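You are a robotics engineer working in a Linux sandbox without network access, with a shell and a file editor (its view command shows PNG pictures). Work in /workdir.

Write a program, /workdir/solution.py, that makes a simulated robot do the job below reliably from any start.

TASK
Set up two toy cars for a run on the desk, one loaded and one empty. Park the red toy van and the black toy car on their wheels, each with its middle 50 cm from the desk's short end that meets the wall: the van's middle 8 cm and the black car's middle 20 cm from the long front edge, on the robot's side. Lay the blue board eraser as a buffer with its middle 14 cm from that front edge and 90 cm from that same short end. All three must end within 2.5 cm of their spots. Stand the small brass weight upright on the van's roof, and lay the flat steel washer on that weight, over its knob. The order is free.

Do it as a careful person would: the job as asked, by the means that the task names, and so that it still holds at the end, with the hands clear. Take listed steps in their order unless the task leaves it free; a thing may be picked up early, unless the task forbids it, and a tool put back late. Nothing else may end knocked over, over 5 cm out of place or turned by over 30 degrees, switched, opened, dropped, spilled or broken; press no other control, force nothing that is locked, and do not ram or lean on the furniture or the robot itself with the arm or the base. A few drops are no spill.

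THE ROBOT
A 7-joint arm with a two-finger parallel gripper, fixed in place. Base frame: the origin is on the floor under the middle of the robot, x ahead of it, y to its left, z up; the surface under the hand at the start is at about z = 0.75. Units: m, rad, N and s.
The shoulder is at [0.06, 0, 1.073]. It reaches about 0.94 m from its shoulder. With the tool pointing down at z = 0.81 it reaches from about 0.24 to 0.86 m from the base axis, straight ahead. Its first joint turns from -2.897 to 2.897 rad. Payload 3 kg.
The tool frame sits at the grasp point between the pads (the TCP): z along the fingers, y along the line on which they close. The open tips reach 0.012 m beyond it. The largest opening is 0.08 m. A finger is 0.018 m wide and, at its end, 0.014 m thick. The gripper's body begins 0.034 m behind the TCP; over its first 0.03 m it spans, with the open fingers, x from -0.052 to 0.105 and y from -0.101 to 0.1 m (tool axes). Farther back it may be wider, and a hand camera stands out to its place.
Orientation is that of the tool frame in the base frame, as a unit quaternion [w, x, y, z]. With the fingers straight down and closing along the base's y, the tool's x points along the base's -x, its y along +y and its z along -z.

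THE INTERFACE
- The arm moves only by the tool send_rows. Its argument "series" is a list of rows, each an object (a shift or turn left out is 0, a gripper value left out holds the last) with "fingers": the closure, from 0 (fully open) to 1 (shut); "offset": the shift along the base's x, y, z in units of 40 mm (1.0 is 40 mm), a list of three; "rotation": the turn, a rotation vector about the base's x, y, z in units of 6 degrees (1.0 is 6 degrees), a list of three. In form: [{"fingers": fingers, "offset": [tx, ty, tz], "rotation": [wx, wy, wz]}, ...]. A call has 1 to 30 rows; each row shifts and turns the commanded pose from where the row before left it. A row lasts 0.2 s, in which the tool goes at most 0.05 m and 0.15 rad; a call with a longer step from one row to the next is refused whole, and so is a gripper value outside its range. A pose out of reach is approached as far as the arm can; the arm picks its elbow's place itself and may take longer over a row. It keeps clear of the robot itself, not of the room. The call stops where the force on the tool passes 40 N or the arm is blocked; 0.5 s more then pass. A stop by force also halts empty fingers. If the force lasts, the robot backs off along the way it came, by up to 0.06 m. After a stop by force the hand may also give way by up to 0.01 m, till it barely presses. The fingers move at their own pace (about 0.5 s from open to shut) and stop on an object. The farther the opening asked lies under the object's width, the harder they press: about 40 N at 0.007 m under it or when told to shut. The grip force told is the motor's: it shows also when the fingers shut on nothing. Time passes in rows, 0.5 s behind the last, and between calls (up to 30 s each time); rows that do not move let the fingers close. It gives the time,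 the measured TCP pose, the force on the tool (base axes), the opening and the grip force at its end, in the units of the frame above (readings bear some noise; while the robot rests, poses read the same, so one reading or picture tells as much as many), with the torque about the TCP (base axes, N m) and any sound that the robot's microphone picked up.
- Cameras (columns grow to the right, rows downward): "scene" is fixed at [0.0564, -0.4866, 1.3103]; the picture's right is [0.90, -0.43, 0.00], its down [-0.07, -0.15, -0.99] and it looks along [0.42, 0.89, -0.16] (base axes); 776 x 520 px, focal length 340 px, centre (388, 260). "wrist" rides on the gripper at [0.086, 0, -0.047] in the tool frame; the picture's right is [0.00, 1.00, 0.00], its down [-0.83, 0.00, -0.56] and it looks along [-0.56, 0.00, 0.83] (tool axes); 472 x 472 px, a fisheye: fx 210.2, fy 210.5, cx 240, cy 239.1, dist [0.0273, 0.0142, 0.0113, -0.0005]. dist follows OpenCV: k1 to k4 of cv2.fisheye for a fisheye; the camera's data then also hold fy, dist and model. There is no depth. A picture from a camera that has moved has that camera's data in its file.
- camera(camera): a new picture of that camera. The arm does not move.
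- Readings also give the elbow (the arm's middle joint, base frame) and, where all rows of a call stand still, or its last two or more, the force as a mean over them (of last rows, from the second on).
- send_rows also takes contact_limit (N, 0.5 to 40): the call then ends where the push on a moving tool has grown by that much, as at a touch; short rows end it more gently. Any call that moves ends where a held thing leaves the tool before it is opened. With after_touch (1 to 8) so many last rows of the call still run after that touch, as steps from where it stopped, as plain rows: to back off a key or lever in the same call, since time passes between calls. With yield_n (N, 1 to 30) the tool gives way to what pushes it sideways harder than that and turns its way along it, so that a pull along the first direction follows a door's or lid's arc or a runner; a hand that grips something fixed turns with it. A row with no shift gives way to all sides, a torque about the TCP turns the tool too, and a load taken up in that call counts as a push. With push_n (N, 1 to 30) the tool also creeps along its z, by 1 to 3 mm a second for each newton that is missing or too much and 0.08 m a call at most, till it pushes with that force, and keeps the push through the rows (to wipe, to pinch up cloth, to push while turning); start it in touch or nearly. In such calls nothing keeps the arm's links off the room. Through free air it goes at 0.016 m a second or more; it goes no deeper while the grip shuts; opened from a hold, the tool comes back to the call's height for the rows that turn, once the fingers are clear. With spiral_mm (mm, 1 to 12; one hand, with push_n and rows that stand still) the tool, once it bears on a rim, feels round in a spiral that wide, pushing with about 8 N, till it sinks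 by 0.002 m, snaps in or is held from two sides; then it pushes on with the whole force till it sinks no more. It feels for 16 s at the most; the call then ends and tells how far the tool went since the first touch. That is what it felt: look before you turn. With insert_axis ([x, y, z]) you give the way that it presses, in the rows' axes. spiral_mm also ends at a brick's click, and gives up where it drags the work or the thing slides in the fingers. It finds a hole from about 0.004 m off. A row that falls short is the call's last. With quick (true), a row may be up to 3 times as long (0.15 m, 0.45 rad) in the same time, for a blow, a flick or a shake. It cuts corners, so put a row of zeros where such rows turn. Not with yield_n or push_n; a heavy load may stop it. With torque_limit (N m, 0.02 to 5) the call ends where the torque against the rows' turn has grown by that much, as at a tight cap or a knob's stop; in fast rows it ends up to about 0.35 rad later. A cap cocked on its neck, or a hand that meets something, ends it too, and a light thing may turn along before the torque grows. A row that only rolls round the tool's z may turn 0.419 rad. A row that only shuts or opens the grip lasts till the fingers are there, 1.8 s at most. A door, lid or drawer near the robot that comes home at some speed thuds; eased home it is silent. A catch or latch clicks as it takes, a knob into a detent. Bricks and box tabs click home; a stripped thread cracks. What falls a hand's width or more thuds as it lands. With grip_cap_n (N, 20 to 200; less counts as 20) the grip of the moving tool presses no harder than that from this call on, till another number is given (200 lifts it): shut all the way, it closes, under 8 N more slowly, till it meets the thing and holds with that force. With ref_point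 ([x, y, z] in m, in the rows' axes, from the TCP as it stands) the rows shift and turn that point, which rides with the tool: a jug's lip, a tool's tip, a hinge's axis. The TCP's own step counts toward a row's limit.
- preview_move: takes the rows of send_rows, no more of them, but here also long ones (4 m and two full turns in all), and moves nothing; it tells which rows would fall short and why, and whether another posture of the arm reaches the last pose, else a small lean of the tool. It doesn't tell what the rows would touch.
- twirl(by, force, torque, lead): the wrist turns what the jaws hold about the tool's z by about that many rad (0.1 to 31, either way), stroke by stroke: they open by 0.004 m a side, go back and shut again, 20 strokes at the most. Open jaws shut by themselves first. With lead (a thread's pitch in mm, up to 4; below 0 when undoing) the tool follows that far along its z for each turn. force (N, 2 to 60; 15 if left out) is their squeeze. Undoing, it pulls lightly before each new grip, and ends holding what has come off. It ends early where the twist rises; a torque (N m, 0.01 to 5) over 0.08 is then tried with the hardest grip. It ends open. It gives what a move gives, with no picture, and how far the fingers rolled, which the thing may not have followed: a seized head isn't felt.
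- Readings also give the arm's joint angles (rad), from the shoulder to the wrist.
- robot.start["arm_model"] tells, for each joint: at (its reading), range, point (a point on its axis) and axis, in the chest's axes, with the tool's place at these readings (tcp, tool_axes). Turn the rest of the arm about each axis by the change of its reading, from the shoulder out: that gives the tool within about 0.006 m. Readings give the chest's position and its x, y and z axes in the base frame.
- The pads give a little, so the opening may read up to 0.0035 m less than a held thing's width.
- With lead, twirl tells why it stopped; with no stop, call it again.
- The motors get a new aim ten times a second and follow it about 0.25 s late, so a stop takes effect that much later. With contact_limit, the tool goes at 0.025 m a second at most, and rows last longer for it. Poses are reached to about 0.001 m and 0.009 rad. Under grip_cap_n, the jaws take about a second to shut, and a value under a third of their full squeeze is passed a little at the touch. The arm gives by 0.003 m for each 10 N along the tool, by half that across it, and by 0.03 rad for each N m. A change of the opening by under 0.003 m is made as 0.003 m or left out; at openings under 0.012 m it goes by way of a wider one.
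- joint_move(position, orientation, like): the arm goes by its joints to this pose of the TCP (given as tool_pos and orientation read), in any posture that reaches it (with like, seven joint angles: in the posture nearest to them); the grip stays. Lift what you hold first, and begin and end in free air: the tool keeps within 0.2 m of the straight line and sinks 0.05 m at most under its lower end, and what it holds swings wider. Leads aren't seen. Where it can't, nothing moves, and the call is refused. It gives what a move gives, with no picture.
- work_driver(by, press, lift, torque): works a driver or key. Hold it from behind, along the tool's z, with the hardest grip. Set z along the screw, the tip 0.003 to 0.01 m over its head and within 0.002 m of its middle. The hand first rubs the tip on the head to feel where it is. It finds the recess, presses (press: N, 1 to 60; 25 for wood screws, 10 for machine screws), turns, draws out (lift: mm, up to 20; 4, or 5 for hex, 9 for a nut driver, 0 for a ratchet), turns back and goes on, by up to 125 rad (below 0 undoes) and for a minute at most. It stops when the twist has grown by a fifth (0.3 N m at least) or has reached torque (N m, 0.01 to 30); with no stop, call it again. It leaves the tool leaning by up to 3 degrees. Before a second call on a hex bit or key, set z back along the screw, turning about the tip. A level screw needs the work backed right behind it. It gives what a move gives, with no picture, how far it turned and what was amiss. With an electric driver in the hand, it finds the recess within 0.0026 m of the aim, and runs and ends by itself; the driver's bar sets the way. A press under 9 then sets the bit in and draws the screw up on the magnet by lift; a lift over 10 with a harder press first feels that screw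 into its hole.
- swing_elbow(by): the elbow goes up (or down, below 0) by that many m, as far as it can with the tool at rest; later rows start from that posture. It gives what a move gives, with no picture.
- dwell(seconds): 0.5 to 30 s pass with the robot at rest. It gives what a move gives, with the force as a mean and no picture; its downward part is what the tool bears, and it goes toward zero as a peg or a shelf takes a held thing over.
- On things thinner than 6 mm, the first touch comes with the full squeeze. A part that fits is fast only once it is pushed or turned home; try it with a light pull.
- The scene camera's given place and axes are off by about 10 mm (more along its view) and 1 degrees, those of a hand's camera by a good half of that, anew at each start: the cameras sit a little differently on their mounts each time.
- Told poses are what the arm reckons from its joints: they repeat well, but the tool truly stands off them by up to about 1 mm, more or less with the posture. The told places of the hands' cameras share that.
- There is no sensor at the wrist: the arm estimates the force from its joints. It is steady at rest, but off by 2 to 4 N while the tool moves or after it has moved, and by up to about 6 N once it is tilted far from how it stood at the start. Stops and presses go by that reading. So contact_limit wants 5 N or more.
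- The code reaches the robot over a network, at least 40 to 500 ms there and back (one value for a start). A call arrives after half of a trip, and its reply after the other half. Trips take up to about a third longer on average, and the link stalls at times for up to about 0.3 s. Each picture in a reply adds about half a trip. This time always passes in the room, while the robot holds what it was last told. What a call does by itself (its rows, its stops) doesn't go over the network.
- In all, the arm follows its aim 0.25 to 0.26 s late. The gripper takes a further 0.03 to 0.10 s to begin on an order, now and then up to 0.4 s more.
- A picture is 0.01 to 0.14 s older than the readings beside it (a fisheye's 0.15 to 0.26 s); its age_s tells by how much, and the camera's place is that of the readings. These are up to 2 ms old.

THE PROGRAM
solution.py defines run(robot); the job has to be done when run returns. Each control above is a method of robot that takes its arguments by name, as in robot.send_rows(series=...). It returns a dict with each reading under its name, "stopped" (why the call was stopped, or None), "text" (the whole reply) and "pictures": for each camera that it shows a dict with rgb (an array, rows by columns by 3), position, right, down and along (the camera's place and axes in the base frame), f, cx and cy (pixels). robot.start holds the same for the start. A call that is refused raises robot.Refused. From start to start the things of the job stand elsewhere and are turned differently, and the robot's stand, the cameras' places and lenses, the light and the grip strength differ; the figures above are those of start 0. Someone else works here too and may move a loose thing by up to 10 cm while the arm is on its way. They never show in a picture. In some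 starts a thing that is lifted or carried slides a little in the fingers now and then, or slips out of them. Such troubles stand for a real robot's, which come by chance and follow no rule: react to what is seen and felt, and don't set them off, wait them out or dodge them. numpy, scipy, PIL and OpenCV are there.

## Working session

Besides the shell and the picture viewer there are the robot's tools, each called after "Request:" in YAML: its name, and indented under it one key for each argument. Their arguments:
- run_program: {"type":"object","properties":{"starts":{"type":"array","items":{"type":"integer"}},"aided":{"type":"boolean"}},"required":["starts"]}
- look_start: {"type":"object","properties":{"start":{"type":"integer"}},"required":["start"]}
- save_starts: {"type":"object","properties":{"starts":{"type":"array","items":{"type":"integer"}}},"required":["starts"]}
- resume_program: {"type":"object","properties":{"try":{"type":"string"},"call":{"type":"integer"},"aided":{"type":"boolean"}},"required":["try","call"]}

Start 0 reads:
time_s: 0.0
tool_pos: [0.4734, 0.106, 1.0009]
orientation: [0.0, 0.0, 1.0, 0.0]
wrist_force: [0.0, 0.0, 0.0]
ft_torque: [0.0, 0.0, 0.0]
gripper_width: 0.08
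finger_force: 0.1
joint angles: [0.239, -0.269, 0.012, 2.56, 0.003, 0.85, 0.246]
elbow: [0.0558, -0.0, 1.4001]
chest position: [0.0001, -0.0, 1.0728]
chest axes: [[1.0, -0.0002, 0.0], [0.0002, 1.0, 0.0], [0.0, 0.0, 1.0]]
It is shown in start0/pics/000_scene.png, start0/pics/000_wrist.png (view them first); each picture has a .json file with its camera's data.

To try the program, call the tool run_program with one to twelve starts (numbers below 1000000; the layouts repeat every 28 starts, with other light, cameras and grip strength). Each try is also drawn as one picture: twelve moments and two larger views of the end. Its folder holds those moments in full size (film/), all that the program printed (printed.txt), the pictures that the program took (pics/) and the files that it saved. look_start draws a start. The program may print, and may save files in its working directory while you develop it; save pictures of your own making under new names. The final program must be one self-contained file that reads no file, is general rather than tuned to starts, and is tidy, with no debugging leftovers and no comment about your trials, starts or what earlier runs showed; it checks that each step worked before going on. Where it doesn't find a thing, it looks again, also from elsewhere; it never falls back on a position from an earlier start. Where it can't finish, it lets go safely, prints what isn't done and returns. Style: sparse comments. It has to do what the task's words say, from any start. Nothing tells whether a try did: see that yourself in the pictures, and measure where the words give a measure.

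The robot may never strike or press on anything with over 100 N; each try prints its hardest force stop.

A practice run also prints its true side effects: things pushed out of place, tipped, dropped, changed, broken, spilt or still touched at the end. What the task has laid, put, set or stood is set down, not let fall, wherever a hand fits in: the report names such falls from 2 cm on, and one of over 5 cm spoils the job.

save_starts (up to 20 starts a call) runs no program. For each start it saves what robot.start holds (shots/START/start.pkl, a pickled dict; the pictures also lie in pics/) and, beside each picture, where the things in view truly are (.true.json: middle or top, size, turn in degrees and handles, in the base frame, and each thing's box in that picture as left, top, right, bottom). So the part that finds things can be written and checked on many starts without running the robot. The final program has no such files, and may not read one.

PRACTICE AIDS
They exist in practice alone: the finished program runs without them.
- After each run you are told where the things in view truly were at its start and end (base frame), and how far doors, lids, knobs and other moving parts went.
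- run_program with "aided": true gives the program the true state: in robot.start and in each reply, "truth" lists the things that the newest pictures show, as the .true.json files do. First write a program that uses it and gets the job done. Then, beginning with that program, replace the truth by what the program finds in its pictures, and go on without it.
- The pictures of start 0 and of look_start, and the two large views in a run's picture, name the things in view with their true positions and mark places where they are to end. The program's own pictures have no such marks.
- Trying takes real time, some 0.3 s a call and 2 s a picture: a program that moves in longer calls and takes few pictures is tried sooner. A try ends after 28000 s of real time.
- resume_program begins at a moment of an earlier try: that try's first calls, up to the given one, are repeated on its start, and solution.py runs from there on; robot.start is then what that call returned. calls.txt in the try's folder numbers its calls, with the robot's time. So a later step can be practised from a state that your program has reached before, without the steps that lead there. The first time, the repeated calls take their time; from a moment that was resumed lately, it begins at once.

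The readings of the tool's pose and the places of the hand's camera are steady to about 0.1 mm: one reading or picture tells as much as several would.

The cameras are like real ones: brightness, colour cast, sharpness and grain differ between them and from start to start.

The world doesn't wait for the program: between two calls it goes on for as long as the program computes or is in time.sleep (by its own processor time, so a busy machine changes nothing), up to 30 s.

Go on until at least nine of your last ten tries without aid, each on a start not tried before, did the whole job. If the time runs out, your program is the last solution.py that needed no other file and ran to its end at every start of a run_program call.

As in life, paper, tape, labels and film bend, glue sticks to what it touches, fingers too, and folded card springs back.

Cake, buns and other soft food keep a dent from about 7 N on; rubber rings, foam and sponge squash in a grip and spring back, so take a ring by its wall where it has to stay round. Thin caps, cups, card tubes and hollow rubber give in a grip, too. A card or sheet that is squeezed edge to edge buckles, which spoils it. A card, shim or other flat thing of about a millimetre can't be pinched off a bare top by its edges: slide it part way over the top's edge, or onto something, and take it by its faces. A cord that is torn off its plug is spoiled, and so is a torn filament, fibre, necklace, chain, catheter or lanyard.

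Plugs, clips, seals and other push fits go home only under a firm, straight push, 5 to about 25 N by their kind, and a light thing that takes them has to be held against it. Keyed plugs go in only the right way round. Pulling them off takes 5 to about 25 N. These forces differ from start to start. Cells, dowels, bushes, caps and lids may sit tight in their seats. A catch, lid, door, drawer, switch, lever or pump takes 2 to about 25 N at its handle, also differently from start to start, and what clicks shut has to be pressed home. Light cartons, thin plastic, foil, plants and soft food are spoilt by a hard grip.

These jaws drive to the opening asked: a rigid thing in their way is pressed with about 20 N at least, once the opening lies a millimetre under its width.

```bash
cd /workdir; ls -laR . | head -50; cat start0/pics/*.json; nproc; free -g; python3 -c "import cv2, numpy, scipy; print(cv2.__version__, numpy.__version__, scipy.__version__)"
```

```text
.:
total 16
drwxr-xr-x  4 agent agent 4096 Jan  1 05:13 .
drwxr-xr-x 22 root  root  4096 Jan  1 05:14 ..
drwxr-xr-x  2 agent agent 4096 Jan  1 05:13 pics
drwxr-xr-x  3 agent agent 4096 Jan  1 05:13 start0

./pics:
total 8
drwxr-xr-x 2 agent agent 4096 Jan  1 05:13 .
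drwxr-xr-x 4 agent agent 4096 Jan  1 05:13 ..

./start0:
total 12
drwxr-xr-x 3 agent agent 4096 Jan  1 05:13 .
drwxr-xr-x 4 agent agent 4096 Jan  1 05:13 ..
drwxr-xr-x 2 agent agent 4096 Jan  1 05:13 pics

./start0/pics:
total 940
drwxr-xr-x 2 agent agent   4096 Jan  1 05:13 .
drwxr-xr-x 3 agent agent   4096 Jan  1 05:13 ..
-rw-r--r-- 1 agent agent    198 Jan  1  1970 000_scene.json
-rw-r--r-- 1 agent agent 581512 Jan  1  1970 000_scene.png
-rw-r--r-- 1 agent agent    270 Jan  1  1970 000_wrist.json
-rw-r--r-- 1 agent agent 361964 Jan  1  1970 000_wrist.png
{"position": [0.0564, -0.4866, 1.3103], "right": [0.9033, -0.429, 0.0], "down": [-0.0695, -0.1464, -0.9868], "along": [0.4233, 0.8914, -0.1621], "f": 340.2, "cx": 388.0, "cy": 260.0, "age_s": 0.038}{"position": [0.3886, 0.1052, 1.0476], "right": [0.0007, 1.0, 0.0003], "down": [0.828, -0.0007, 0.5608], "along": [0.5608, -0.0001, -0.828], "f": 210.2, "cx": 240.0, "cy": 239.1, "fy": 210.5, "dist": [0.0273, 0.0142, 0.0113, -0.0005], "model": "fisheye", "age_s": 0.221}2
               total        used        free      shared  buff/cache   available
Mem:               3           0           3           0           0           3
Swap:              0           0           0
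4.12.0 2.3.5 1.16.1
```

View /workdir/start0/pics/000_scene.png

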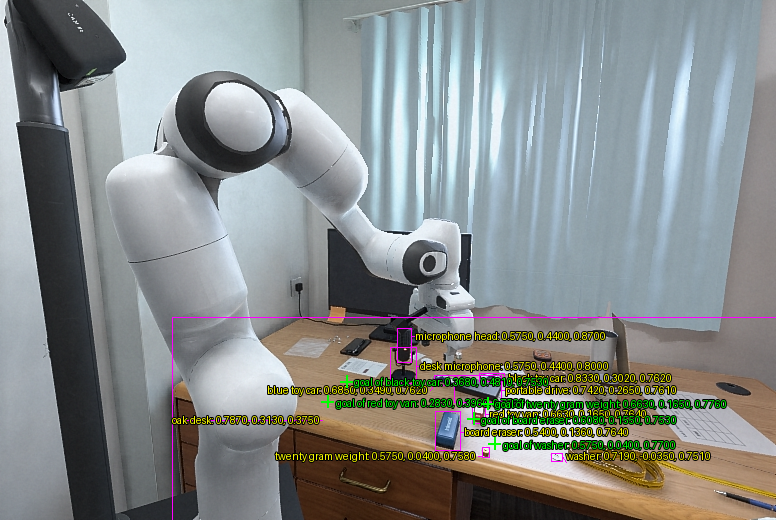

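View /workdir/start0/pics/000_wrist.png

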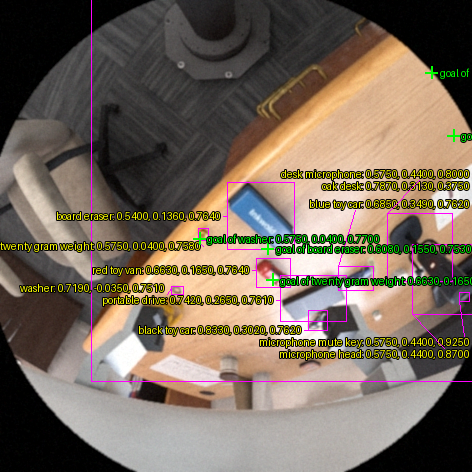

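Request:
save_starts:
  starts: [0,1,2,3,4,5,6,7,8,9,10,11,12,13]

```text
shots/0: start.pkl, pics/000_scene.true.json, pics/000_wrist.true.json
shots/1: start.pkl, pics/000_scene.true.json, pics/000_wrist.true.json
shots/2: start.pkl, pics/000_scene.true.json, pics/000_wrist.true.json
shots/3: start.pkl, pics/000_scene.true.json, pics/000_wrist.true.json
shots/4: start.pkl, pics/000_scene.true.json, pics/000_wrist.true.json
shots/5: start.pkl, pics/000_scene.true.json, pics/000_wrist.true.json
shots/6: start.pkl, pics/000_scene.true.json, pics/000_wrist.true.json
shots/7: start.pkl, pics/000_scene.true.json, pics/000_wrist.true.json
shots/8: start.pkl, pics/000_scene.true.json, pics/000_wrist.true.json
shots/9: start.pkl, pics/000_scene.true.json, pics/000_wrist.true.json
shots/10: start.pkl, pics/000_scene.true.json, pics/000_wrist.true.json
shots/11: start.pkl, pics/000_scene.true.json, pics/000_wrist.true.json
shots/12: start.pkl, pics/000_scene.true.json, pics/000_wrist.true.json
shots/13: start.pkl, pics/000_scene.true.json, pics/000_wrist.true.json
```

```bash
cd /workdir; ls -R shots/0; cat shots/0/pics/000_scene.true.json; echo; cat shots/0/pics/000_wrist.true.json; python3 -c "
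import pickle
d=pickle.load(open('shots/0/start.pkl','rb'))
for k,v in d.items():
    if k=='pictures':
        for c,p in v.items(): print(c,{a:(b if a!='rgb' else b.shape) for a,b in p.items()})
    else: print(k,':',v)
"
```

```text
shots/0:
pics
start.pkl

shots/0/pics:
000_scene.json
000_scene.png
000_scene.true.json
000_wrist.json
000_wrist.png
000_wrist.true.json
{"time_s": 0.0, "things": [{"name": "red toy van", "centre": [0.663, 0.165, 0.764], "size": [0.076, 0.03, 0.02], "yaw": 45.0, "tilt": 0, "foot_top_z": [0.753, 0.774], "box": [472, 404, 485, 423]}, {"name": "oak desk", "centre": [0.787, 0.313, 0.375], "size": [0.757, 1.83, 0.75], "yaw": 45.0, "tilt": 0, "foot_top_z": [0.0, 0.75], "box": [172, 317, 776, 520]}, {"name": "black toy car", "centre": [0.833, 0.302, 0.762], "size": [0.076, 0.03, 0.016], "yaw": -17.0, "tilt": 0, "foot_top_z": [0.753, 0.77], "box": [479, 373, 504, 381]}, {"name": "board eraser", "centre": [0.54, 0.136, 0.764], "size": [0.11, 0.045, 0.028], "yaw": 45.0, "tilt": 0, "foot_top_z": [0.75, 0.778], "box": [435, 411, 460, 450]}, {"name": "twenty gram weight", "centre": [0.575, 0.04, 0.758], "size": [0.016, 0.016, 0.017], "yaw": 24.0, "tilt": 0, "foot_top_z": [0.75, 0.767], "box": [482, 447, 489, 457]}, {"name": "washer", "centre": [0.719, -0.035, 0.751], "size": [0.024, 0.024, 0.002], "yaw": -76.0, "tilt": 0, "foot_top_z": [0.75, 0.752], "box": [551, 453, 562, 461]}, {"name": "microphone mute key", "centre": [0.575, 0.44, 0.925], "handles": [[0.575, 0.44, 0.926]], "moves": "slides", "axis": [0.0, 0.0, -1.0], "now": -0.0, "shut_open": [0.0, 0.002]}, {"name": "microphone head", "centre": [0.575, 0.44, 0.87], "handles": [[0.575, 0.44, 0.895]], "moves": "turns", "axis": [0.71, -0.71, 0.0], "pivot": [0.575, 0.44, 0.842], "now": -0.0, "shut_open":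 [0.0, 35.0], "box": [397, 328, 411, 362]}, {"name": "portable drive", "centre": [0.742, 0.265, 0.761], "size": [0.128, 0.074, 0.021], "yaw": 124.0, "tilt": 0, "foot_top_z": [0.75, 0.771], "box": [454, 375, 501, 402]}, {"name": "blue toy car", "centre": [0.685, 0.349, 0.762], "size": [0.076, 0.03, 0.016], "yaw": -56.0, "tilt": 0, "foot_top_z": [0.753, 0.77], "box": [434, 375, 457, 385]}, {"name": "desk microphone", "centre": [0.575, 0.44, 0.8], "size": [0.078, 0.078, 0.1], "yaw": 45.0, "tilt": 0, "foot_top_z": [0.75, 0.85], "box": [390, 347, 416, 383]}]}
{"time_s": 0.0, "things": [{"name": "red toy van", "centre": [0.663, 0.165, 0.764], "size": [0.076, 0.03, 0.02], "yaw": 45.0, "tilt": 0, "foot_top_z": [0.753, 0.774], "box": [256, 258, 290, 287]}, {"name": "oak desk", "centre": [0.787, 0.313, 0.375], "size": [0.757, 1.83, 0.75], "yaw": 45.0, "tilt": 0, "foot_top_z": [0.0, 0.75], "box": [91, -5, 485, 381]}, {"name": "black toy car", "centre": [0.833, 0.302, 0.762], "size": [0.076, 0.03, 0.016], "yaw": -17.0, "tilt": 0, "foot_top_z": [0.753, 0.77], "box": [308, 310, 327, 330]}, {"name": "board eraser", "centre": [0.54, 0.136, 0.764], "size": [0.11, 0.045, 0.028], "yaw": 45.0, "tilt": 0, "foot_top_z": [0.75, 0.778], "box": [227, 182, 294, 249]}, {"name": "twenty gram weight", "centre": [0.575, 0.04, 0.758], "size": [0.016, 0.016, 0.017], "yaw": 24.0, "tilt": 0, "foot_top_z": [0.75, 0.767], "box": [198, 228, 208, 240]}, {"name": "washer", "centre": [0.719, -0.035, 0.751], "size": [0.024, 0.024, 0.002], "yaw": -76.0, "tilt": 0, "foot_top_z": [0.75, 0.752], "box": [171, 286, 183, 294]}, {"name": "microphone mute key", "centre": [0.575, 0.44, 0.925], "handles": [[0.575, 0.44, 0.926]], "moves": "slides", "axis": [0.0, 0.0, -1.0], "now": -0.0, "shut_open": [0.0, 0.002], "box": [459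, 292, 469, 301]}, {"name": "microphone head", "centre": [0.575, 0.44, 0.87], "handles": [[0.575, 0.44, 0.895]], "moves": "turns", "axis": [0.71, -0.71, 0.0], "pivot": [0.575, 0.44, 0.842], "now": -0.0, "shut_open": [0.0, 35.0], "box": [412, 244, 476, 314]}, {"name": "portable drive", "centre": [0.742, 0.265, 0.761], "size": [0.128, 0.074, 0.021], "yaw": 124.0, "tilt": 0, "foot_top_z": [0.75, 0.771], "box": [280, 275, 346, 321]}, {"name": "blue toy car", "centre": [0.685, 0.349, 0.762], "size": [0.076, 0.03, 0.016], "yaw": -56.0, "tilt": 0, "foot_top_z": [0.753, 0.77], "box": [338, 266, 373, 290]}, {"name": "desk microphone", "centre": [0.575, 0.44, 0.8], "size": [0.078, 0.078, 0.1], "yaw": 45.0, "tilt": 0, "foot_top_z": [0.75, 0.85], "box": [387, 213, 452, 281]}]}stopped : None
text : time_s: 0.0
tool_pos: [0.4734, 0.106, 1.0009]
orientation: [0.0, 0.0, 1.0, 0.0]
wrist_force: [0.0, 0.0, 0.0]
ft_torque: [0.0, 0.0, 0.0]
gripper_width: 0.08
finger_force: 0.1
joint angles: [0.239, -0.269, 0.012, 2.56, 0.003, 0.85, 0.246]
elbow: [0.0558, -0.0, 1.4001]
chest position: [0.0001, -0.0, 1.0728]
chest axes: [[1.0, -0.0002, 0.0], [0.0002, 1.0, 0.0], [0.0, 0.0, 1.0]]
time_s : 0.0
tool_pos : [0.4734, 0.106, 1.0009]
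orientation : [0.0, 0.0, 1.0, 0.0]
wrist_force : [0.0, 0.0, 0.0]
ft_torque : [0.0, 0.0, 0.0]
gripper_width : 0.08
finger_force : 0.1
joint angles : [0.239, -0.269, 0.012, 2.56, 0.003, 0.85, 0.246]
elbow : [0.0558, -0.0, 1.4001]
chest position : [0.0001, -0.0, 1.0728]
chest axes : [[1.0, -0.0002, 0.0], [0.0002, 1.0, 0.0], [0.0, 0.0, 1.0]]
scene {'position': array([ 0.0564, -0.4866,  1.3103]), 'right': array([ 0.9033, -0.429 ,  0.    ]), 'down': array([-0.0695, -0.1464, -0.9868]), 'along': array([ 0.4233,  0.8914, -0.1621]), 'f': 340.2, 'cx': 388.0, 'cy': 260.0, 'age_s': 0.038, 'rgb': (520, 776, 3)}
wrist {'position': array([0.3886, 0.1052, 1.0476]), 'right': array([7.e-04, 1.e+00, 3.e-04]), 'down': array([ 8.280e-01, -7.000e-04,  5.608e-01]), 'along': array([ 5.608e-01, -1.000e-04, -8.280e-01]), 'f': 210.2, 'cx': 240.0, 'cy': 239.1, 'fy': 210.5, 'dist': array([ 0.0273,  0.0142,  0.0113, -0.0005]), 'model': 'fisheye', 'age_s': 0.221, 'rgb': (472, 472, 3)}
arm_model : {'at': [0.23911, -0.26808, 0.01152, 2.55953, 0.00384, 0.8505, 0.24696], 'range': [[-2.86234, 2.86234], [-1.72788, 1.72788], [-2.86234, 2.86234], [0.10472, 3.03687], [-2.86234, 2.86234], [-0.57596, 3.12414], [-3.64774, 2.07694]], 'point': [[0.06, 0.0, 0.0], [0.06, 0.0, 0.0], [-0.0213, -0.0198, 0.3047], [0.0558, -0.0001, 0.3266], [0.3882, 0.0843, 0.1351], [0.3882, 0.0843, 0.1351], [0.4734, 0.1059, 0.0281]], 'axis': [[0.0, 0.0, 1.0], [-0.2369, 0.9715, 0.0], [-0.2573, -0.0627, 0.9643], [-0.2477, 0.9688, -0.0031], [0.7284, 0.1841, -0.66], [-0.2452, 0.9695, -0.0002], [-0.0005, -0.0003, -1.0]], 'slides': [False, False, False, False, False, False, False], 'tcp': [0.4734, 0.1058, -0.0719], 'tool_axes': [[-1.0, -0.0008, 0.0005], [-0.0008, 1.0, -0.0003], [-0.0005, -0.0003, -1.0]]}
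```

```bash
cd /workdir; cat > /tmp/list.py <<'E'
import json,pickle,sys,os
for s in sorted(map(int,os.listdir('shots'))):
    d=pickle.load(open(f'shots/{s}/start.pkl','rb'))
    T={}
    for c in('scene','wrist'):
        for t in json.load(open(f'shots/{s}/pics/000_{c}.true.json'))['things']:
            T.setdefault(t['name'],t)
    print('==',s,d['tool_pos'],d['orientation'],d['chest position'],'scene',d['pictures']['scene']['position'],d['pictures']['scene']['f'])
    for n,t in T.items():
        if 'size' in t: print('   ',n,t['centre'],t['size'],t['yaw'],t['tilt'],t['foot_top_z'])
E
python3 /tmp/list.py
```

```text
== 0 [0.4734, 0.106, 1.0009] [0.0, 0.0, 1.0, 0.0] [0.0001, -0.0, 1.0728] scene [ 0.0564 -0.4866  1.3103] 340.2
    red toy van [0.663, 0.165, 0.764] [0.076, 0.03, 0.02] 45.0 0 [0.753, 0.774]
    oak desk [0.787, 0.313, 0.375] [0.757, 1.83, 0.75] 45.0 0 [0.0, 0.75]
    black toy car [0.833, 0.302, 0.762] [0.076, 0.03, 0.016] -17.0 0 [0.753, 0.77]
    board eraser [0.54, 0.136, 0.764] [0.11, 0.045, 0.028] 45.0 0 [0.75, 0.778]
    twenty gram weight [0.575, 0.04, 0.758] [0.016, 0.016, 0.017] 24.0 0 [0.75, 0.767]
    washer [0.719, -0.035, 0.751] [0.024, 0.024, 0.002] -76.0 0 [0.75, 0.752]
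    portable drive [0.742, 0.265, 0.761] [0.128, 0.074, 0.021] 124.0 0 [0.75, 0.771]
    blue toy car [0.685, 0.349, 0.762] [0.076, 0.03, 0.016] -56.0 0 [0.753, 0.77]
    desk microphone [0.575, 0.44, 0.8] [0.078, 0.078, 0.1] 45.0 0 [0.75, 0.85]
== 1 [0.1508, 0.5117, 1.0248] [0.0, 0.0, 1.0, 0.0] [0.0, -0.0, 1.0731] scene [0.3984 0.6441 1.2991] 320.5
    red toy van [0.559, 0.163, 0.764] [0.076, 0.03, 0.02] 45.0 0 [0.753, 0.774]
    oak desk [0.787, 0.384, 0.375] [0.757, 1.83, 0.75] 45.0 0 [0.0, 0.75]
    black toy car [0.827, 0.353, 0.762] [0.076, 0.03, 0.016] -17.0 0 [0.753, 0.77]
    board eraser [0.39, 0.348, 0.764] [0.11, 0.045, 0.028] 45.0 0 [0.75, 0.778]
    twenty gram weight [0.585, 0.378, 0.758] [0.016, 0.016, 0.017] -83.0 0 [0.75, 0.767]
    washer [0.58, 0.106, 0.751] [0.024, 0.024, 0.002] -51.0 0 [0.75, 0.752]
== 2 [0.3856, 0.4057, 0.9823] [0.0, 0.0, 1.0, 0.0] [0.0003, -0.0, 1.0727] scene [ 0.2228 -0.4854  1.3101] 323.6
    red toy van [0.623, 0.189, 0.764] [0.076, 0.03, 0.02] 45.0 0 [0.753, 0.774]
    oak desk [0.752, 0.349, 0.375] [0.757, 1.83, 0.75] 45.0 0 [0.0, 0.75]
    black toy car [0.819, 0.318, 0.762] [0.076, 0.03, 0.016] -17.0 0 [0.753, 0.77]
    board eraser [0.444, 0.28, 0.764] [0.11, 0.045, 0.028] 45.0 0 [0.75, 0.778]
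    twenty gram weight [0.663, 0.1, 0.758] [0.016, 0.016, 0.017] -132.0 0 [0.75, 0.767]
    washer [0.518, 0.285, 0.751] [0.024, 0.024, 0.002] 110.0 0 [0.75, 0.752]
    desk microphone [0.54, 0.476, 0.8] [0.078, 0.078, 0.1] 45.0 0 [0.75, 0.85]
    blue toy car [0.649, 0.384, 0.762] [0.076, 0.03, 0.016] -56.0 0 [0.753, 0.77]
    white bottle cap [0.654, 0.513, 0.76] [0.041, 0.04, 0.02] 45.0 0 [0.75, 0.77]
    portable drive [0.707, 0.3, 0.761] [0.128, 0.074, 0.021] 124.0 0 [0.75, 0.771]
== 3 [0.512, 0.0038, 1.0587] [0.0, 0.0, 1.0, 0.0] [-0.0, 0.0002, 1.073] scene [0.2175 0.6429 1.3017] 260.0
    red toy van [0.556, 0.085, 0.764] [0.076, 0.03, 0.02] 45.0 0 [0.753, 0.774]
    oak desk [0.752, 0.278, 0.375] [0.757, 1.83, 0.75] 45.0 0 [0.0, 0.75]
    black toy car [0.792, 0.247, 0.762] [0.076, 0.03, 0.016] -17.0 0 [0.753, 0.77]
    board eraser [0.512, 0.163, 0.764] [0.11, 0.045, 0.028] 45.0 0 [0.75, 0.778]
    twenty gram weight [0.481, 0.085, 0.758] [0.016, 0.016, 0.017] -55.0 0 [0.75, 0.767]
    washer [0.663, -0.049, 0.751] [0.024, 0.024, 0.002] 169.0 0 [0.75, 0.752]
    portable drive [0.706, 0.229, 0.761] [0.128, 0.074, 0.021] 124.0 0 [0.75, 0.771]
== 4 [0.437, 0.2101, 1.0265] [0.0, 0.0, 1.0, 0.0] [0.0001, 0.0001, 1.073] scene [ 0.0487 -0.6384  1.4631] 351.4
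    red toy van [0.629, 0.224, 0.764] [0.076, 0.03, 0.02] 45.0 0 [0.753, 0.774]
    oak desk [0.752, 0.349, 0.375] [0.757, 1.83, 0.75] 45.0 0 [0.0, 0.75]
    black toy car [0.792, 0.318, 0.762] [0.076, 0.03, 0.016] -17.0 0 [0.753, 0.77]
    board eraser [0.521, 0.324, 0.764] [0.11, 0.045, 0.028] 45.0 0 [0.75, 0.778]
    twenty gram weight [0.407, 0.301, 0.758] [0.016, 0.016, 0.017] -59.0 0 [0.75, 0.767]
    washer [0.607, 0.015, 0.751] [0.024, 0.024, 0.002] 22.0 0 [0.75, 0.752]
    blue toy car [0.649, 0.384, 0.762] [0.076, 0.03, 0.016] -56.0 0 [0.753, 0.77]
    desk microphone [0.54, 0.476, 0.8] [0.078, 0.078, 0.1] 45.0 0 [0.75, 0.85]
    portable drive [0.707, 0.3, 0.761] [0.128, 0.074, 0.021] 124.0 0 [0.75, 0.771]
== 5 [0.3806, 0.4096, 0.9922] [0.0, 0.0, 1.0, 0.0] [-0.0, -0.0001, 1.0728] scene [ 0.2162 -0.6402  1.462 ] 358.2
    red toy van [0.643, 0.223, 0.764] [0.076, 0.03, 0.02] 45.0 0 [0.753, 0.774]
    oak desk [0.752, 0.349, 0.375] [0.757, 1.83, 0.75] 45.0 0 [0.0, 0.75]
    black toy car [0.792, 0.318, 0.762] [0.076, 0.03, 0.016] -17.0 0 [0.753, 0.77]
    board eraser [0.383, 0.423, 0.764] [0.11, 0.045, 0.028] 45.0 0 [0.75, 0.778]
    twenty gram weight [0.523, 0.393, 0.758] [0.016, 0.016, 0.017] -150.0 0 [0.75, 0.767]
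    washer [0.647, 0.005, 0.751] [0.024, 0.024, 0.002] -27.0 0 [0.75, 0.752]
    desk microphone [0.54, 0.476, 0.8] [0.078, 0.078, 0.1] 45.0 0 [0.75, 0.85]
    blue toy car [0.649, 0.384, 0.762] [0.076, 0.03, 0.016] -56.0 0 [0.753, 0.77]
    white bottle cap [0.654, 0.513, 0.76] [0.041, 0.04, 0.02] 45.0 0 [0.75, 0.77]
== 6 [0.3849, -0.1063, 1.0495] [-0.001, -0.001, 1.0, 0.0] [-0.0, 0.0, 1.0731] scene [ 0.0577 -0.6374  1.3096] 342.5
    red toy van [0.633, 0.19, 0.764] [0.076, 0.03, 0.02] 45.0 0 [0.753, 0.774]
    oak desk [0.752, 0.349, 0.375] [0.757, 1.83, 0.75] 45.0 0 [0.0, 0.75]
    black toy car [0.792, 0.318, 0.762] [0.076, 0.03, 0.016] -17.0 0 [0.753, 0.77]
    board eraser [0.344, 0.373, 0.764] [0.11, 0.045, 0.028] 45.0 0 [0.75, 0.778]
    twenty gram weight [0.479, 0.251, 0.758] [0.016, 0.016, 0.017] -103.0 0 [0.75, 0.767]
    washer [0.509, 0.087, 0.751] [0.024, 0.024, 0.002] -126.0 17 [0.745, 0.756]
== 7 [0.208, 0.4224, 0.958] [0.0, 0.0, 1.0, 0.001] [-0.0001, -0.0001, 1.073] scene [0.4006 0.4988 1.4578] 297.7
    red toy van [0.541, 0.091, 0.764] [0.076, 0.03, 0.02] 45.0 0 [0.753, 0.774]
    oak desk [0.717, 0.314, 0.375] [0.757, 1.83, 0.75] 45.0 0 [0.0, 0.75]
    black toy car [0.757, 0.283, 0.762] [0.076, 0.03, 0.016] -17.0 0 [0.753, 0.77]
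    board eraser [0.373, 0.215, 0.764] [0.11, 0.045, 0.028] 45.0 0 [0.75, 0.778]
    twenty gram weight [0.441, 0.29, 0.758] [0.016, 0.016, 0.017] -151.0 0 [0.75, 0.767]
    washer [0.566, 0.027, 0.751] [0.024, 0.024, 0.002] 159.0 0 [0.75, 0.752]
    desk microphone [0.504, 0.441, 0.8] [0.078, 0.078, 0.1] 45.0 0 [0.75, 0.85]
    pen [0.453, 0.711, 0.765] [0.142, 0.012, 0.01] 48.0 0 [0.76, 0.771]
    mobile phone [0.444, 0.727, 0.755] [0.156, 0.076, 0.01] 45.0 0 [0.75, 0.76]
== 8 [0.3921, 0.2862, 1.0536] [0.0, 0.0, 1.0, 0.0] [0.0001, -0.0002, 1.0731] scene [ 0.0537 -0.49    1.4621] 352.2
    red toy van [0.513, 0.179, 0.764] [0.076, 0.03, 0.02] 45.0 0 [0.753, 0.774]
    oak desk [0.717, 0.384, 0.375] [0.757, 1.83, 0.75] 45.0 0 [0.0, 0.75]
    black toy car [0.757, 0.353, 0.762] [0.076, 0.03, 0.016] -17.0 0 [0.753, 0.77]
    board eraser [0.307, 0.443, 0.764] [0.11, 0.045, 0.028] 45.0 0 [0.75, 0.778]
    twenty gram weight [0.606, 0.1, 0.758] [0.016, 0.016, 0.017] 114.0 0 [0.75, 0.767]
    washer [0.626, 0.077, 0.751] [0.024, 0.024, 0.002] -137.0 0 [0.75, 0.752]
    desk microphone [0.504, 0.511, 0.8] [0.078, 0.078, 0.1] 45.0 0 [0.75, 0.85]
    blue toy car [0.614, 0.42, 0.762] [0.076, 0.03, 0.016] -56.0 0 [0.753, 0.77]
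    portable drive [0.671, 0.335, 0.761] [0.128, 0.074, 0.021] 124.0 0 [0.75, 0.771]
== 9 [0.2038, 0.4367, 0.9738] [0.0, 0.0, 1.0, 0.0] [0.0001, 0.0001, 1.0731] scene [ 0.3955 -0.4891  1.3034] 368.1
    red toy van [0.569, 0.17, 0.764] [0.076, 0.03, 0.02] 45.0 0 [0.753, 0.774]
    oak desk [0.787, 0.384, 0.375] [0.757, 1.83, 0.75] 45.0 0 [0.0, 0.75]
    black toy car [0.827, 0.353, 0.762] [0.076, 0.03, 0.016] -17.0 0 [0.753, 0.77]
    board eraser [0.484, 0.351, 0.764] [0.11, 0.045, 0.028] 45.0 0 [0.75, 0.778]
    twenty gram weight [0.409, 0.361, 0.758] [0.016, 0.016, 0.017] 116.0 0 [0.75, 0.767]
    washer [0.497, 0.242, 0.751] [0.024, 0.024, 0.002] 117.0 0 [0.75, 0.752]
    desk microphone [0.575, 0.511, 0.8] [0.078, 0.078, 0.1] 45.0 0 [0.75, 0.85]
== 10 [0.5116, 0.227, 0.9548] [0.001, 0.0, 1.0, 0.0] [-0.0001, -0.0001, 1.073] scene [ 0.0541 -0.6364  1.468 ] 372.2
    red toy van [0.636, 0.266, 0.764] [0.076, 0.03, 0.02] 45.0 0 [0.753, 0.774]
    oak desk [0.752, 0.42, 0.375] [0.757, 1.83, 0.75] 45.0 0 [0.0, 0.75]
    black toy car [0.817, 0.392, 0.762] [0.076, 0.03, 0.016] -17.0 0 [0.753, 0.77]
    board eraser [0.536, 0.361, 0.764] [0.11, 0.045, 0.028] 45.0 0 [0.75, 0.778]
    twenty gram weight [0.321, 0.47, 0.758] [0.016, 0.016, 0.017] 45.0 0 [0.75, 0.767]
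    washer [0.548, 0.134, 0.751] [0.024, 0.024, 0.002] -15.0 0 [0.75, 0.752]
    portable drive [0.706, 0.371, 0.761] [0.128, 0.074, 0.021] 124.0 0 [0.75, 0.771]
    blue toy car [0.649, 0.455, 0.762] [0.076, 0.03, 0.016] -56.0 0 [0.753, 0.77]
    desk microphone [0.54, 0.547, 0.8] [0.078, 0.078, 0.1] 45.0 0 [0.75, 0.85]
    white bottle cap [0.654, 0.583, 0.76] [0.041, 0.04, 0.02] 45.0 0 [0.75, 0.77]
== 11 [0.2672, 0.4029, 0.972] [0.0, 0.002, 1.0, 0.001] [0.0, 0.0001, 1.0731] scene [0.3967 0.6418 1.3006] 325.9
    red toy van [0.599, 0.153, 0.764] [0.076, 0.03, 0.02] 45.0 0 [0.753, 0.774]
    oak desk [0.787, 0.384, 0.375] [0.757, 1.83, 0.75] 45.0 0 [0.0, 0.75]
    black toy car [0.827, 0.354, 0.762] [0.076, 0.03, 0.016] -17.0 0 [0.753, 0.77]
    board eraser [0.403, 0.379, 0.764] [0.11, 0.045, 0.028] 45.0 0 [0.75, 0.778]
    twenty gram weight [0.414, 0.267, 0.758] [0.016, 0.016, 0.017] -94.0 0 [0.75, 0.767]
    washer [0.637, 0.062, 0.751] [0.024, 0.024, 0.002] -157.0 0 [0.75, 0.752]
    desk microphone [0.575, 0.511, 0.8] [0.078, 0.078, 0.1] 45.0 0 [0.75, 0.85]
== 12 [0.2261, 0.4183, 1.0014] [0.0, 0.0, 1.0, 0.0] [-0.0001, 0.0001, 1.073] scene [0.3979 0.6431 1.2995] 349.8
    red toy van [0.656, 0.235, 0.764] [0.076, 0.03, 0.02] 45.0 0 [0.753, 0.774]
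    oak desk [0.787, 0.384, 0.375] [0.757, 1.83, 0.75] 45.0 0 [0.0, 0.75]
    black toy car [0.827, 0.353, 0.762] [0.076, 0.03, 0.016] -17.0 0 [0.753, 0.77]
    board eraser [0.455, 0.317, 0.764] [0.11, 0.045, 0.028] 45.0 0 [0.75, 0.778]
    twenty gram weight [0.61, 0.426, 0.758] [0.016, 0.016, 0.017] 77.0 0 [0.75, 0.767]
    washer [0.574, 0.141, 0.751] [0.024, 0.024, 0.002] 51.0 0 [0.75, 0.752]
    desk microphone [0.575, 0.511, 0.8] [0.078, 0.078, 0.1] 45.0 0 [0.75, 0.85]
== 13 [0.4275, 0.1021, 1.0036] [0.0, 0.0, 1.0, 0.0] [-0.0001, 0.0, 1.073] scene [0.219  0.4963 1.298 ] 260.0
    red toy van [0.595, 0.165, 0.764] [0.076, 0.03, 0.02] 45.0 0 [0.753, 0.774]
    oak desk [0.717, 0.314, 0.375] [0.757, 1.83, 0.75] 45.0 0 [0.0, 0.75]
    black toy car [0.757, 0.283, 0.762] [0.076, 0.03, 0.016] -17.0 0 [0.753, 0.77]
    board eraser [0.415, 0.159, 0.764] [0.11, 0.045, 0.028] 45.0 0 [0.75, 0.778]
    twenty gram weight [0.269, 0.258, 0.758] [0.016, 0.016, 0.017] -44.0 6 [0.749, 0.767]
    washer [0.636, 0.016, 0.751] [0.024, 0.024, 0.002] 65.0 0 [0.75, 0.752]
    portable drive [0.671, 0.265, 0.761] [0.128, 0.074, 0.021] 124.0 0 [0.75, 0.771]
    blue toy car [0.614, 0.349, 0.762] [0.076, 0.03, 0.016] -56.0 0 [0.753, 0.77]
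    desk microphone [0.504, 0.441, 0.8] [0.078, 0.078, 0.1] 45.0 0 [0.75, 0.85]
```

```bash
cd /workdir; mkdir -p tmp; python3 - <<'E'
import pickle,cv2,numpy as np
ims=[];sc=[]
for s in range(14):
    d=pickle.load(open(f'shots/{s}/start.pkl','rb'))
    ims.append(d['pictures']['wrist']['rgb'][:,:,::-1]); sc.append(d['pictures']['scene']['rgb'][:,:,::-1])
cv2.imwrite('tmp/w.png',np.vstack([np.hstack(ims[i*4:i*4+4]) for i in range(3)]))
cv2.imwrite('tmp/s.png',np.vstack([np.hstack(sc[i*2:i*2+2]) for i in range(3)]))
E
```

```text
(no output)
```

View /workdir/tmp/w.png

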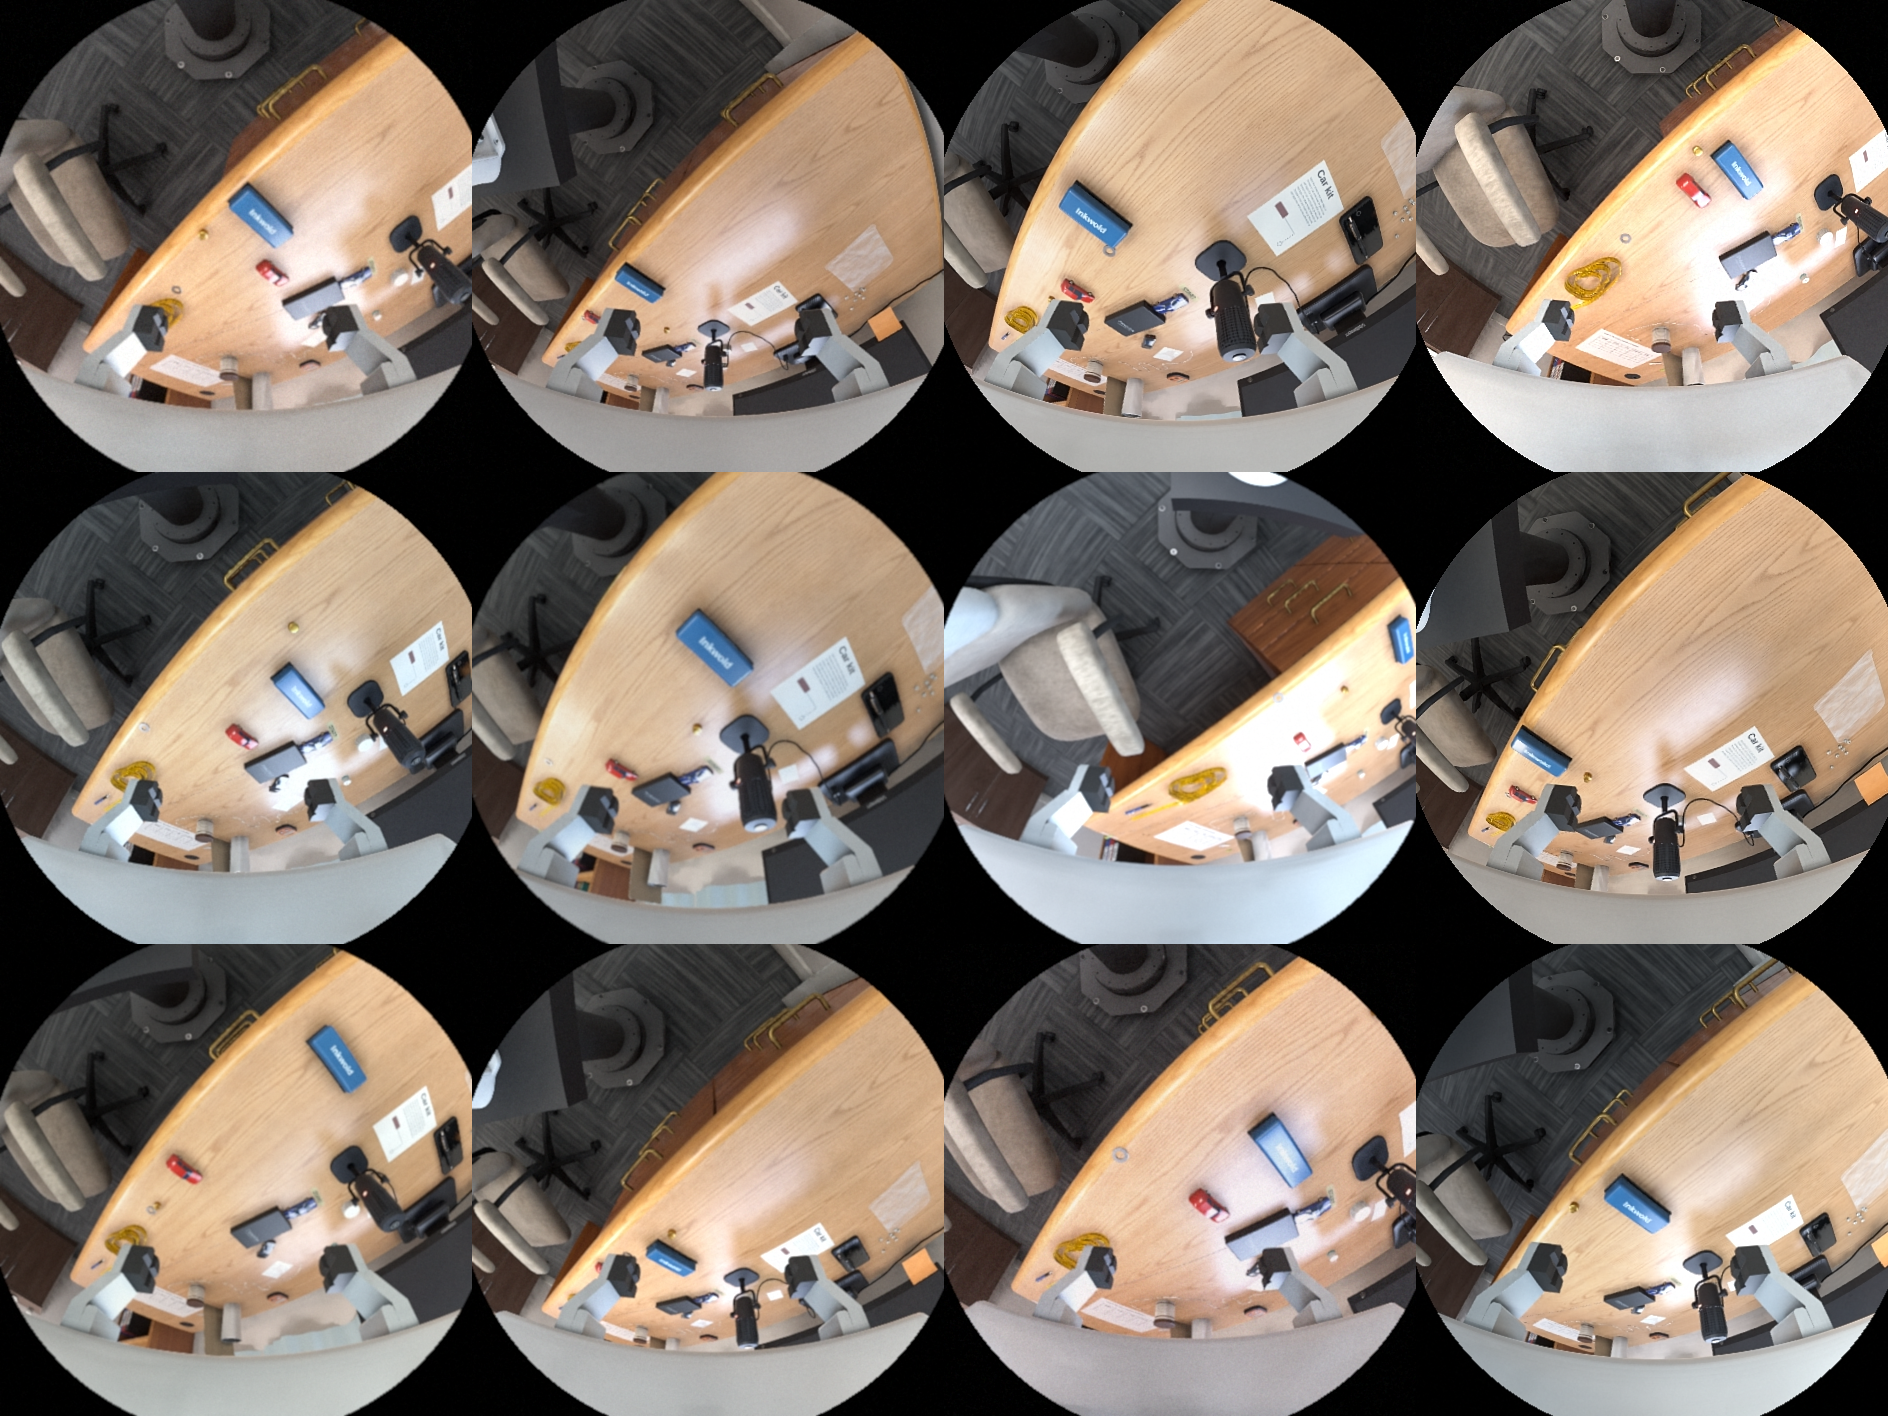

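View /workdir/tmp/s.png

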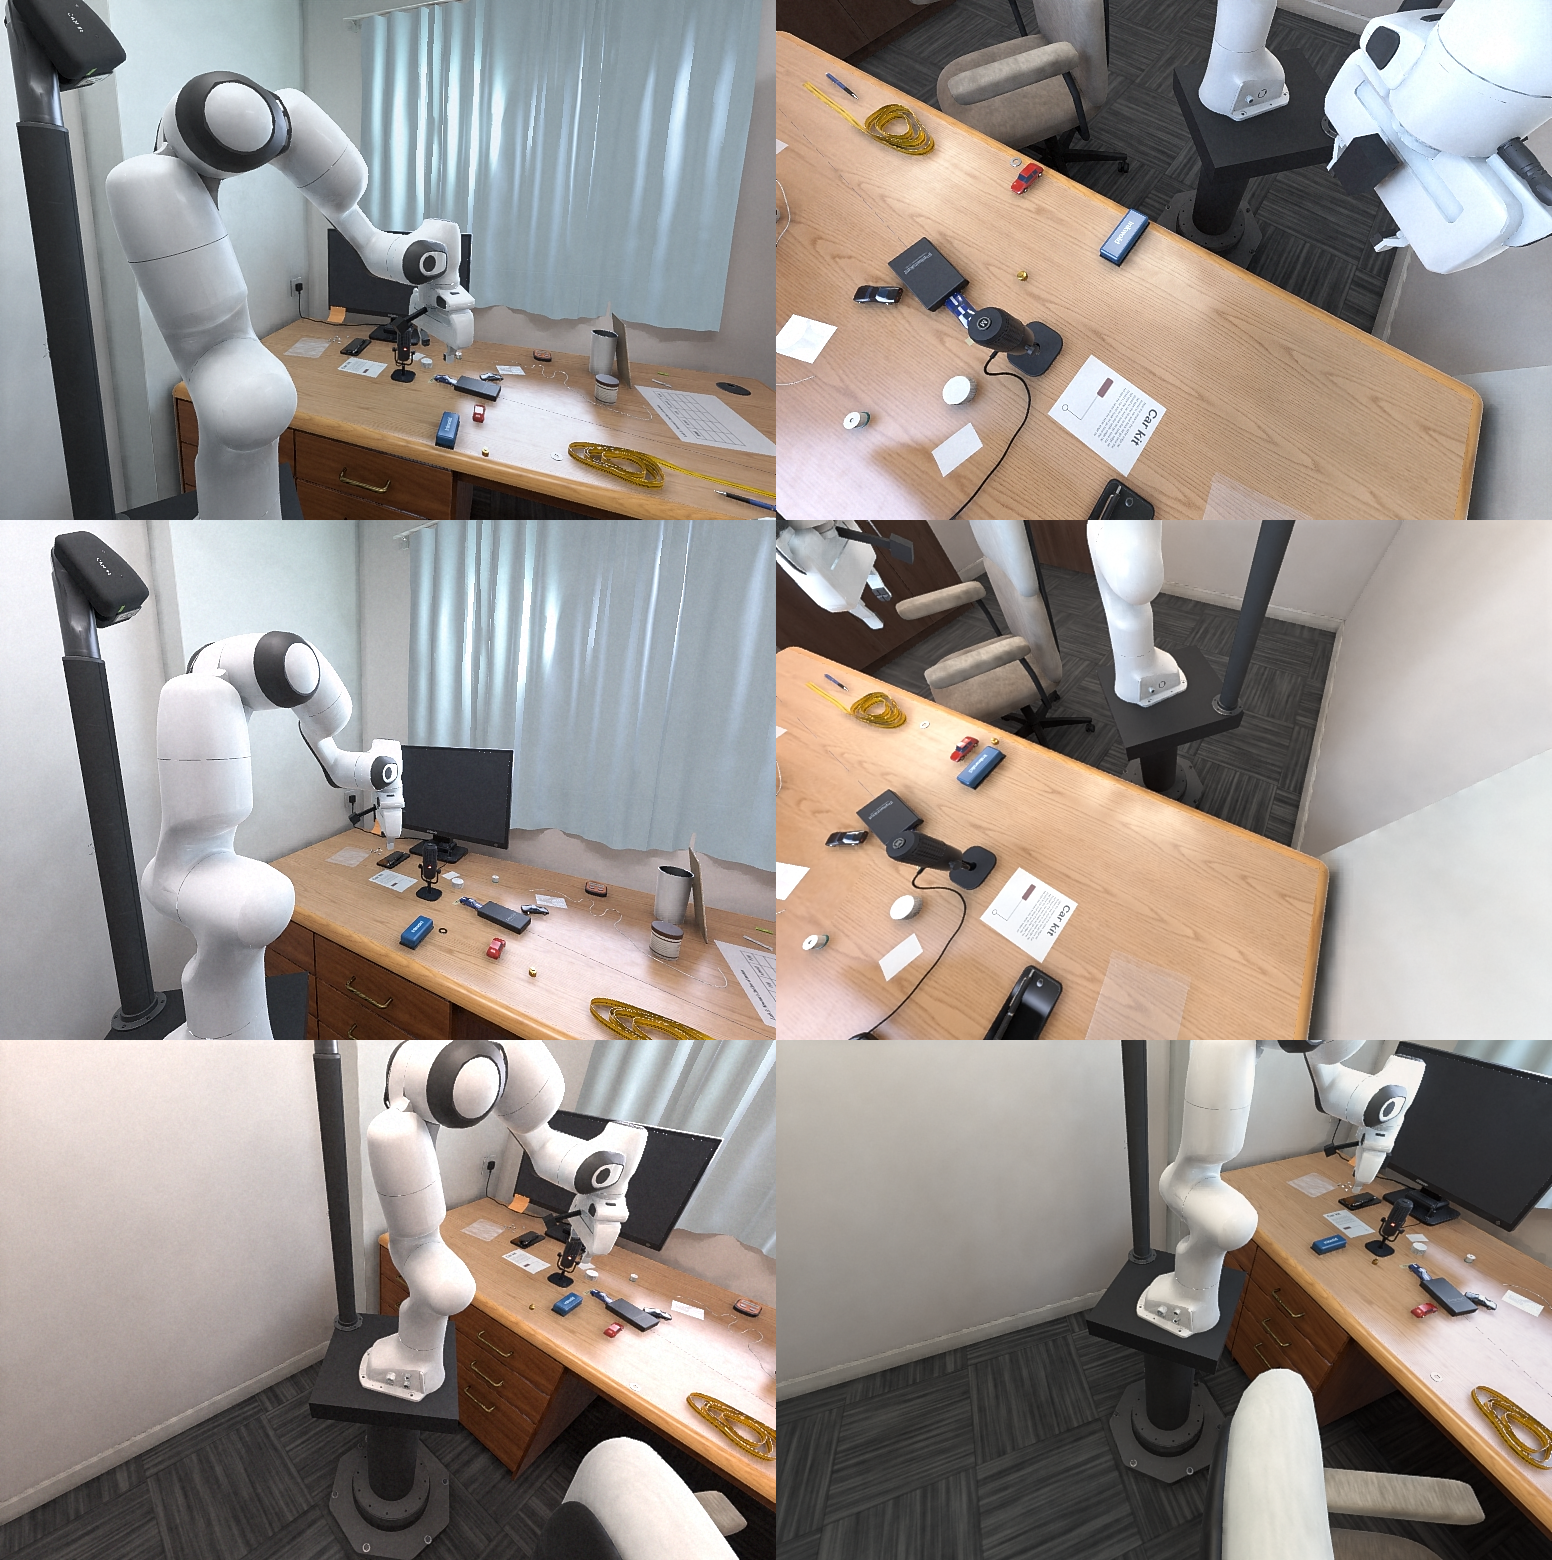

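Request:
save_starts:
  starts: [14,15,16,17,18,19,20,21,22,23,24,25,26,27]

```text
shots/14: start.pkl, pics/000_scene.true.json, pics/000_wrist.true.json
shots/15: start.pkl, pics/000_scene.true.json, pics/000_wrist.true.json
shots/16: start.pkl, pics/000_scene.true.json, pics/000_wrist.true.json
shots/17: start.pkl, pics/000_scene.true.json, pics/000_wrist.true.json
shots/18: start.pkl, pics/000_scene.true.json, pics/000_wrist.true.json
shots/19: start.pkl, pics/000_scene.true.json, pics/000_wrist.true.json
shots/20: start.pkl, pics/000_scene.true.json, pics/000_wrist.true.json
shots/21: start.pkl, pics/000_scene.true.json, pics/000_wrist.true.json
shots/22: start.pkl, pics/000_scene.true.json, pics/000_wrist.true.json
shots/23: start.pkl, pics/000_scene.true.json, pics/000_wrist.true.json
shots/24: start.pkl, pics/000_scene.true.json, pics/000_wrist.true.json
shots/25: start.pkl, pics/000_scene.true.json, pics/000_wrist.true.json
shots/26: start.pkl, pics/000_scene.true.json, pics/000_wrist.true.json
shots/27: start.pkl, pics/000_scene.true.json, pics/000_wrist.true.json
```

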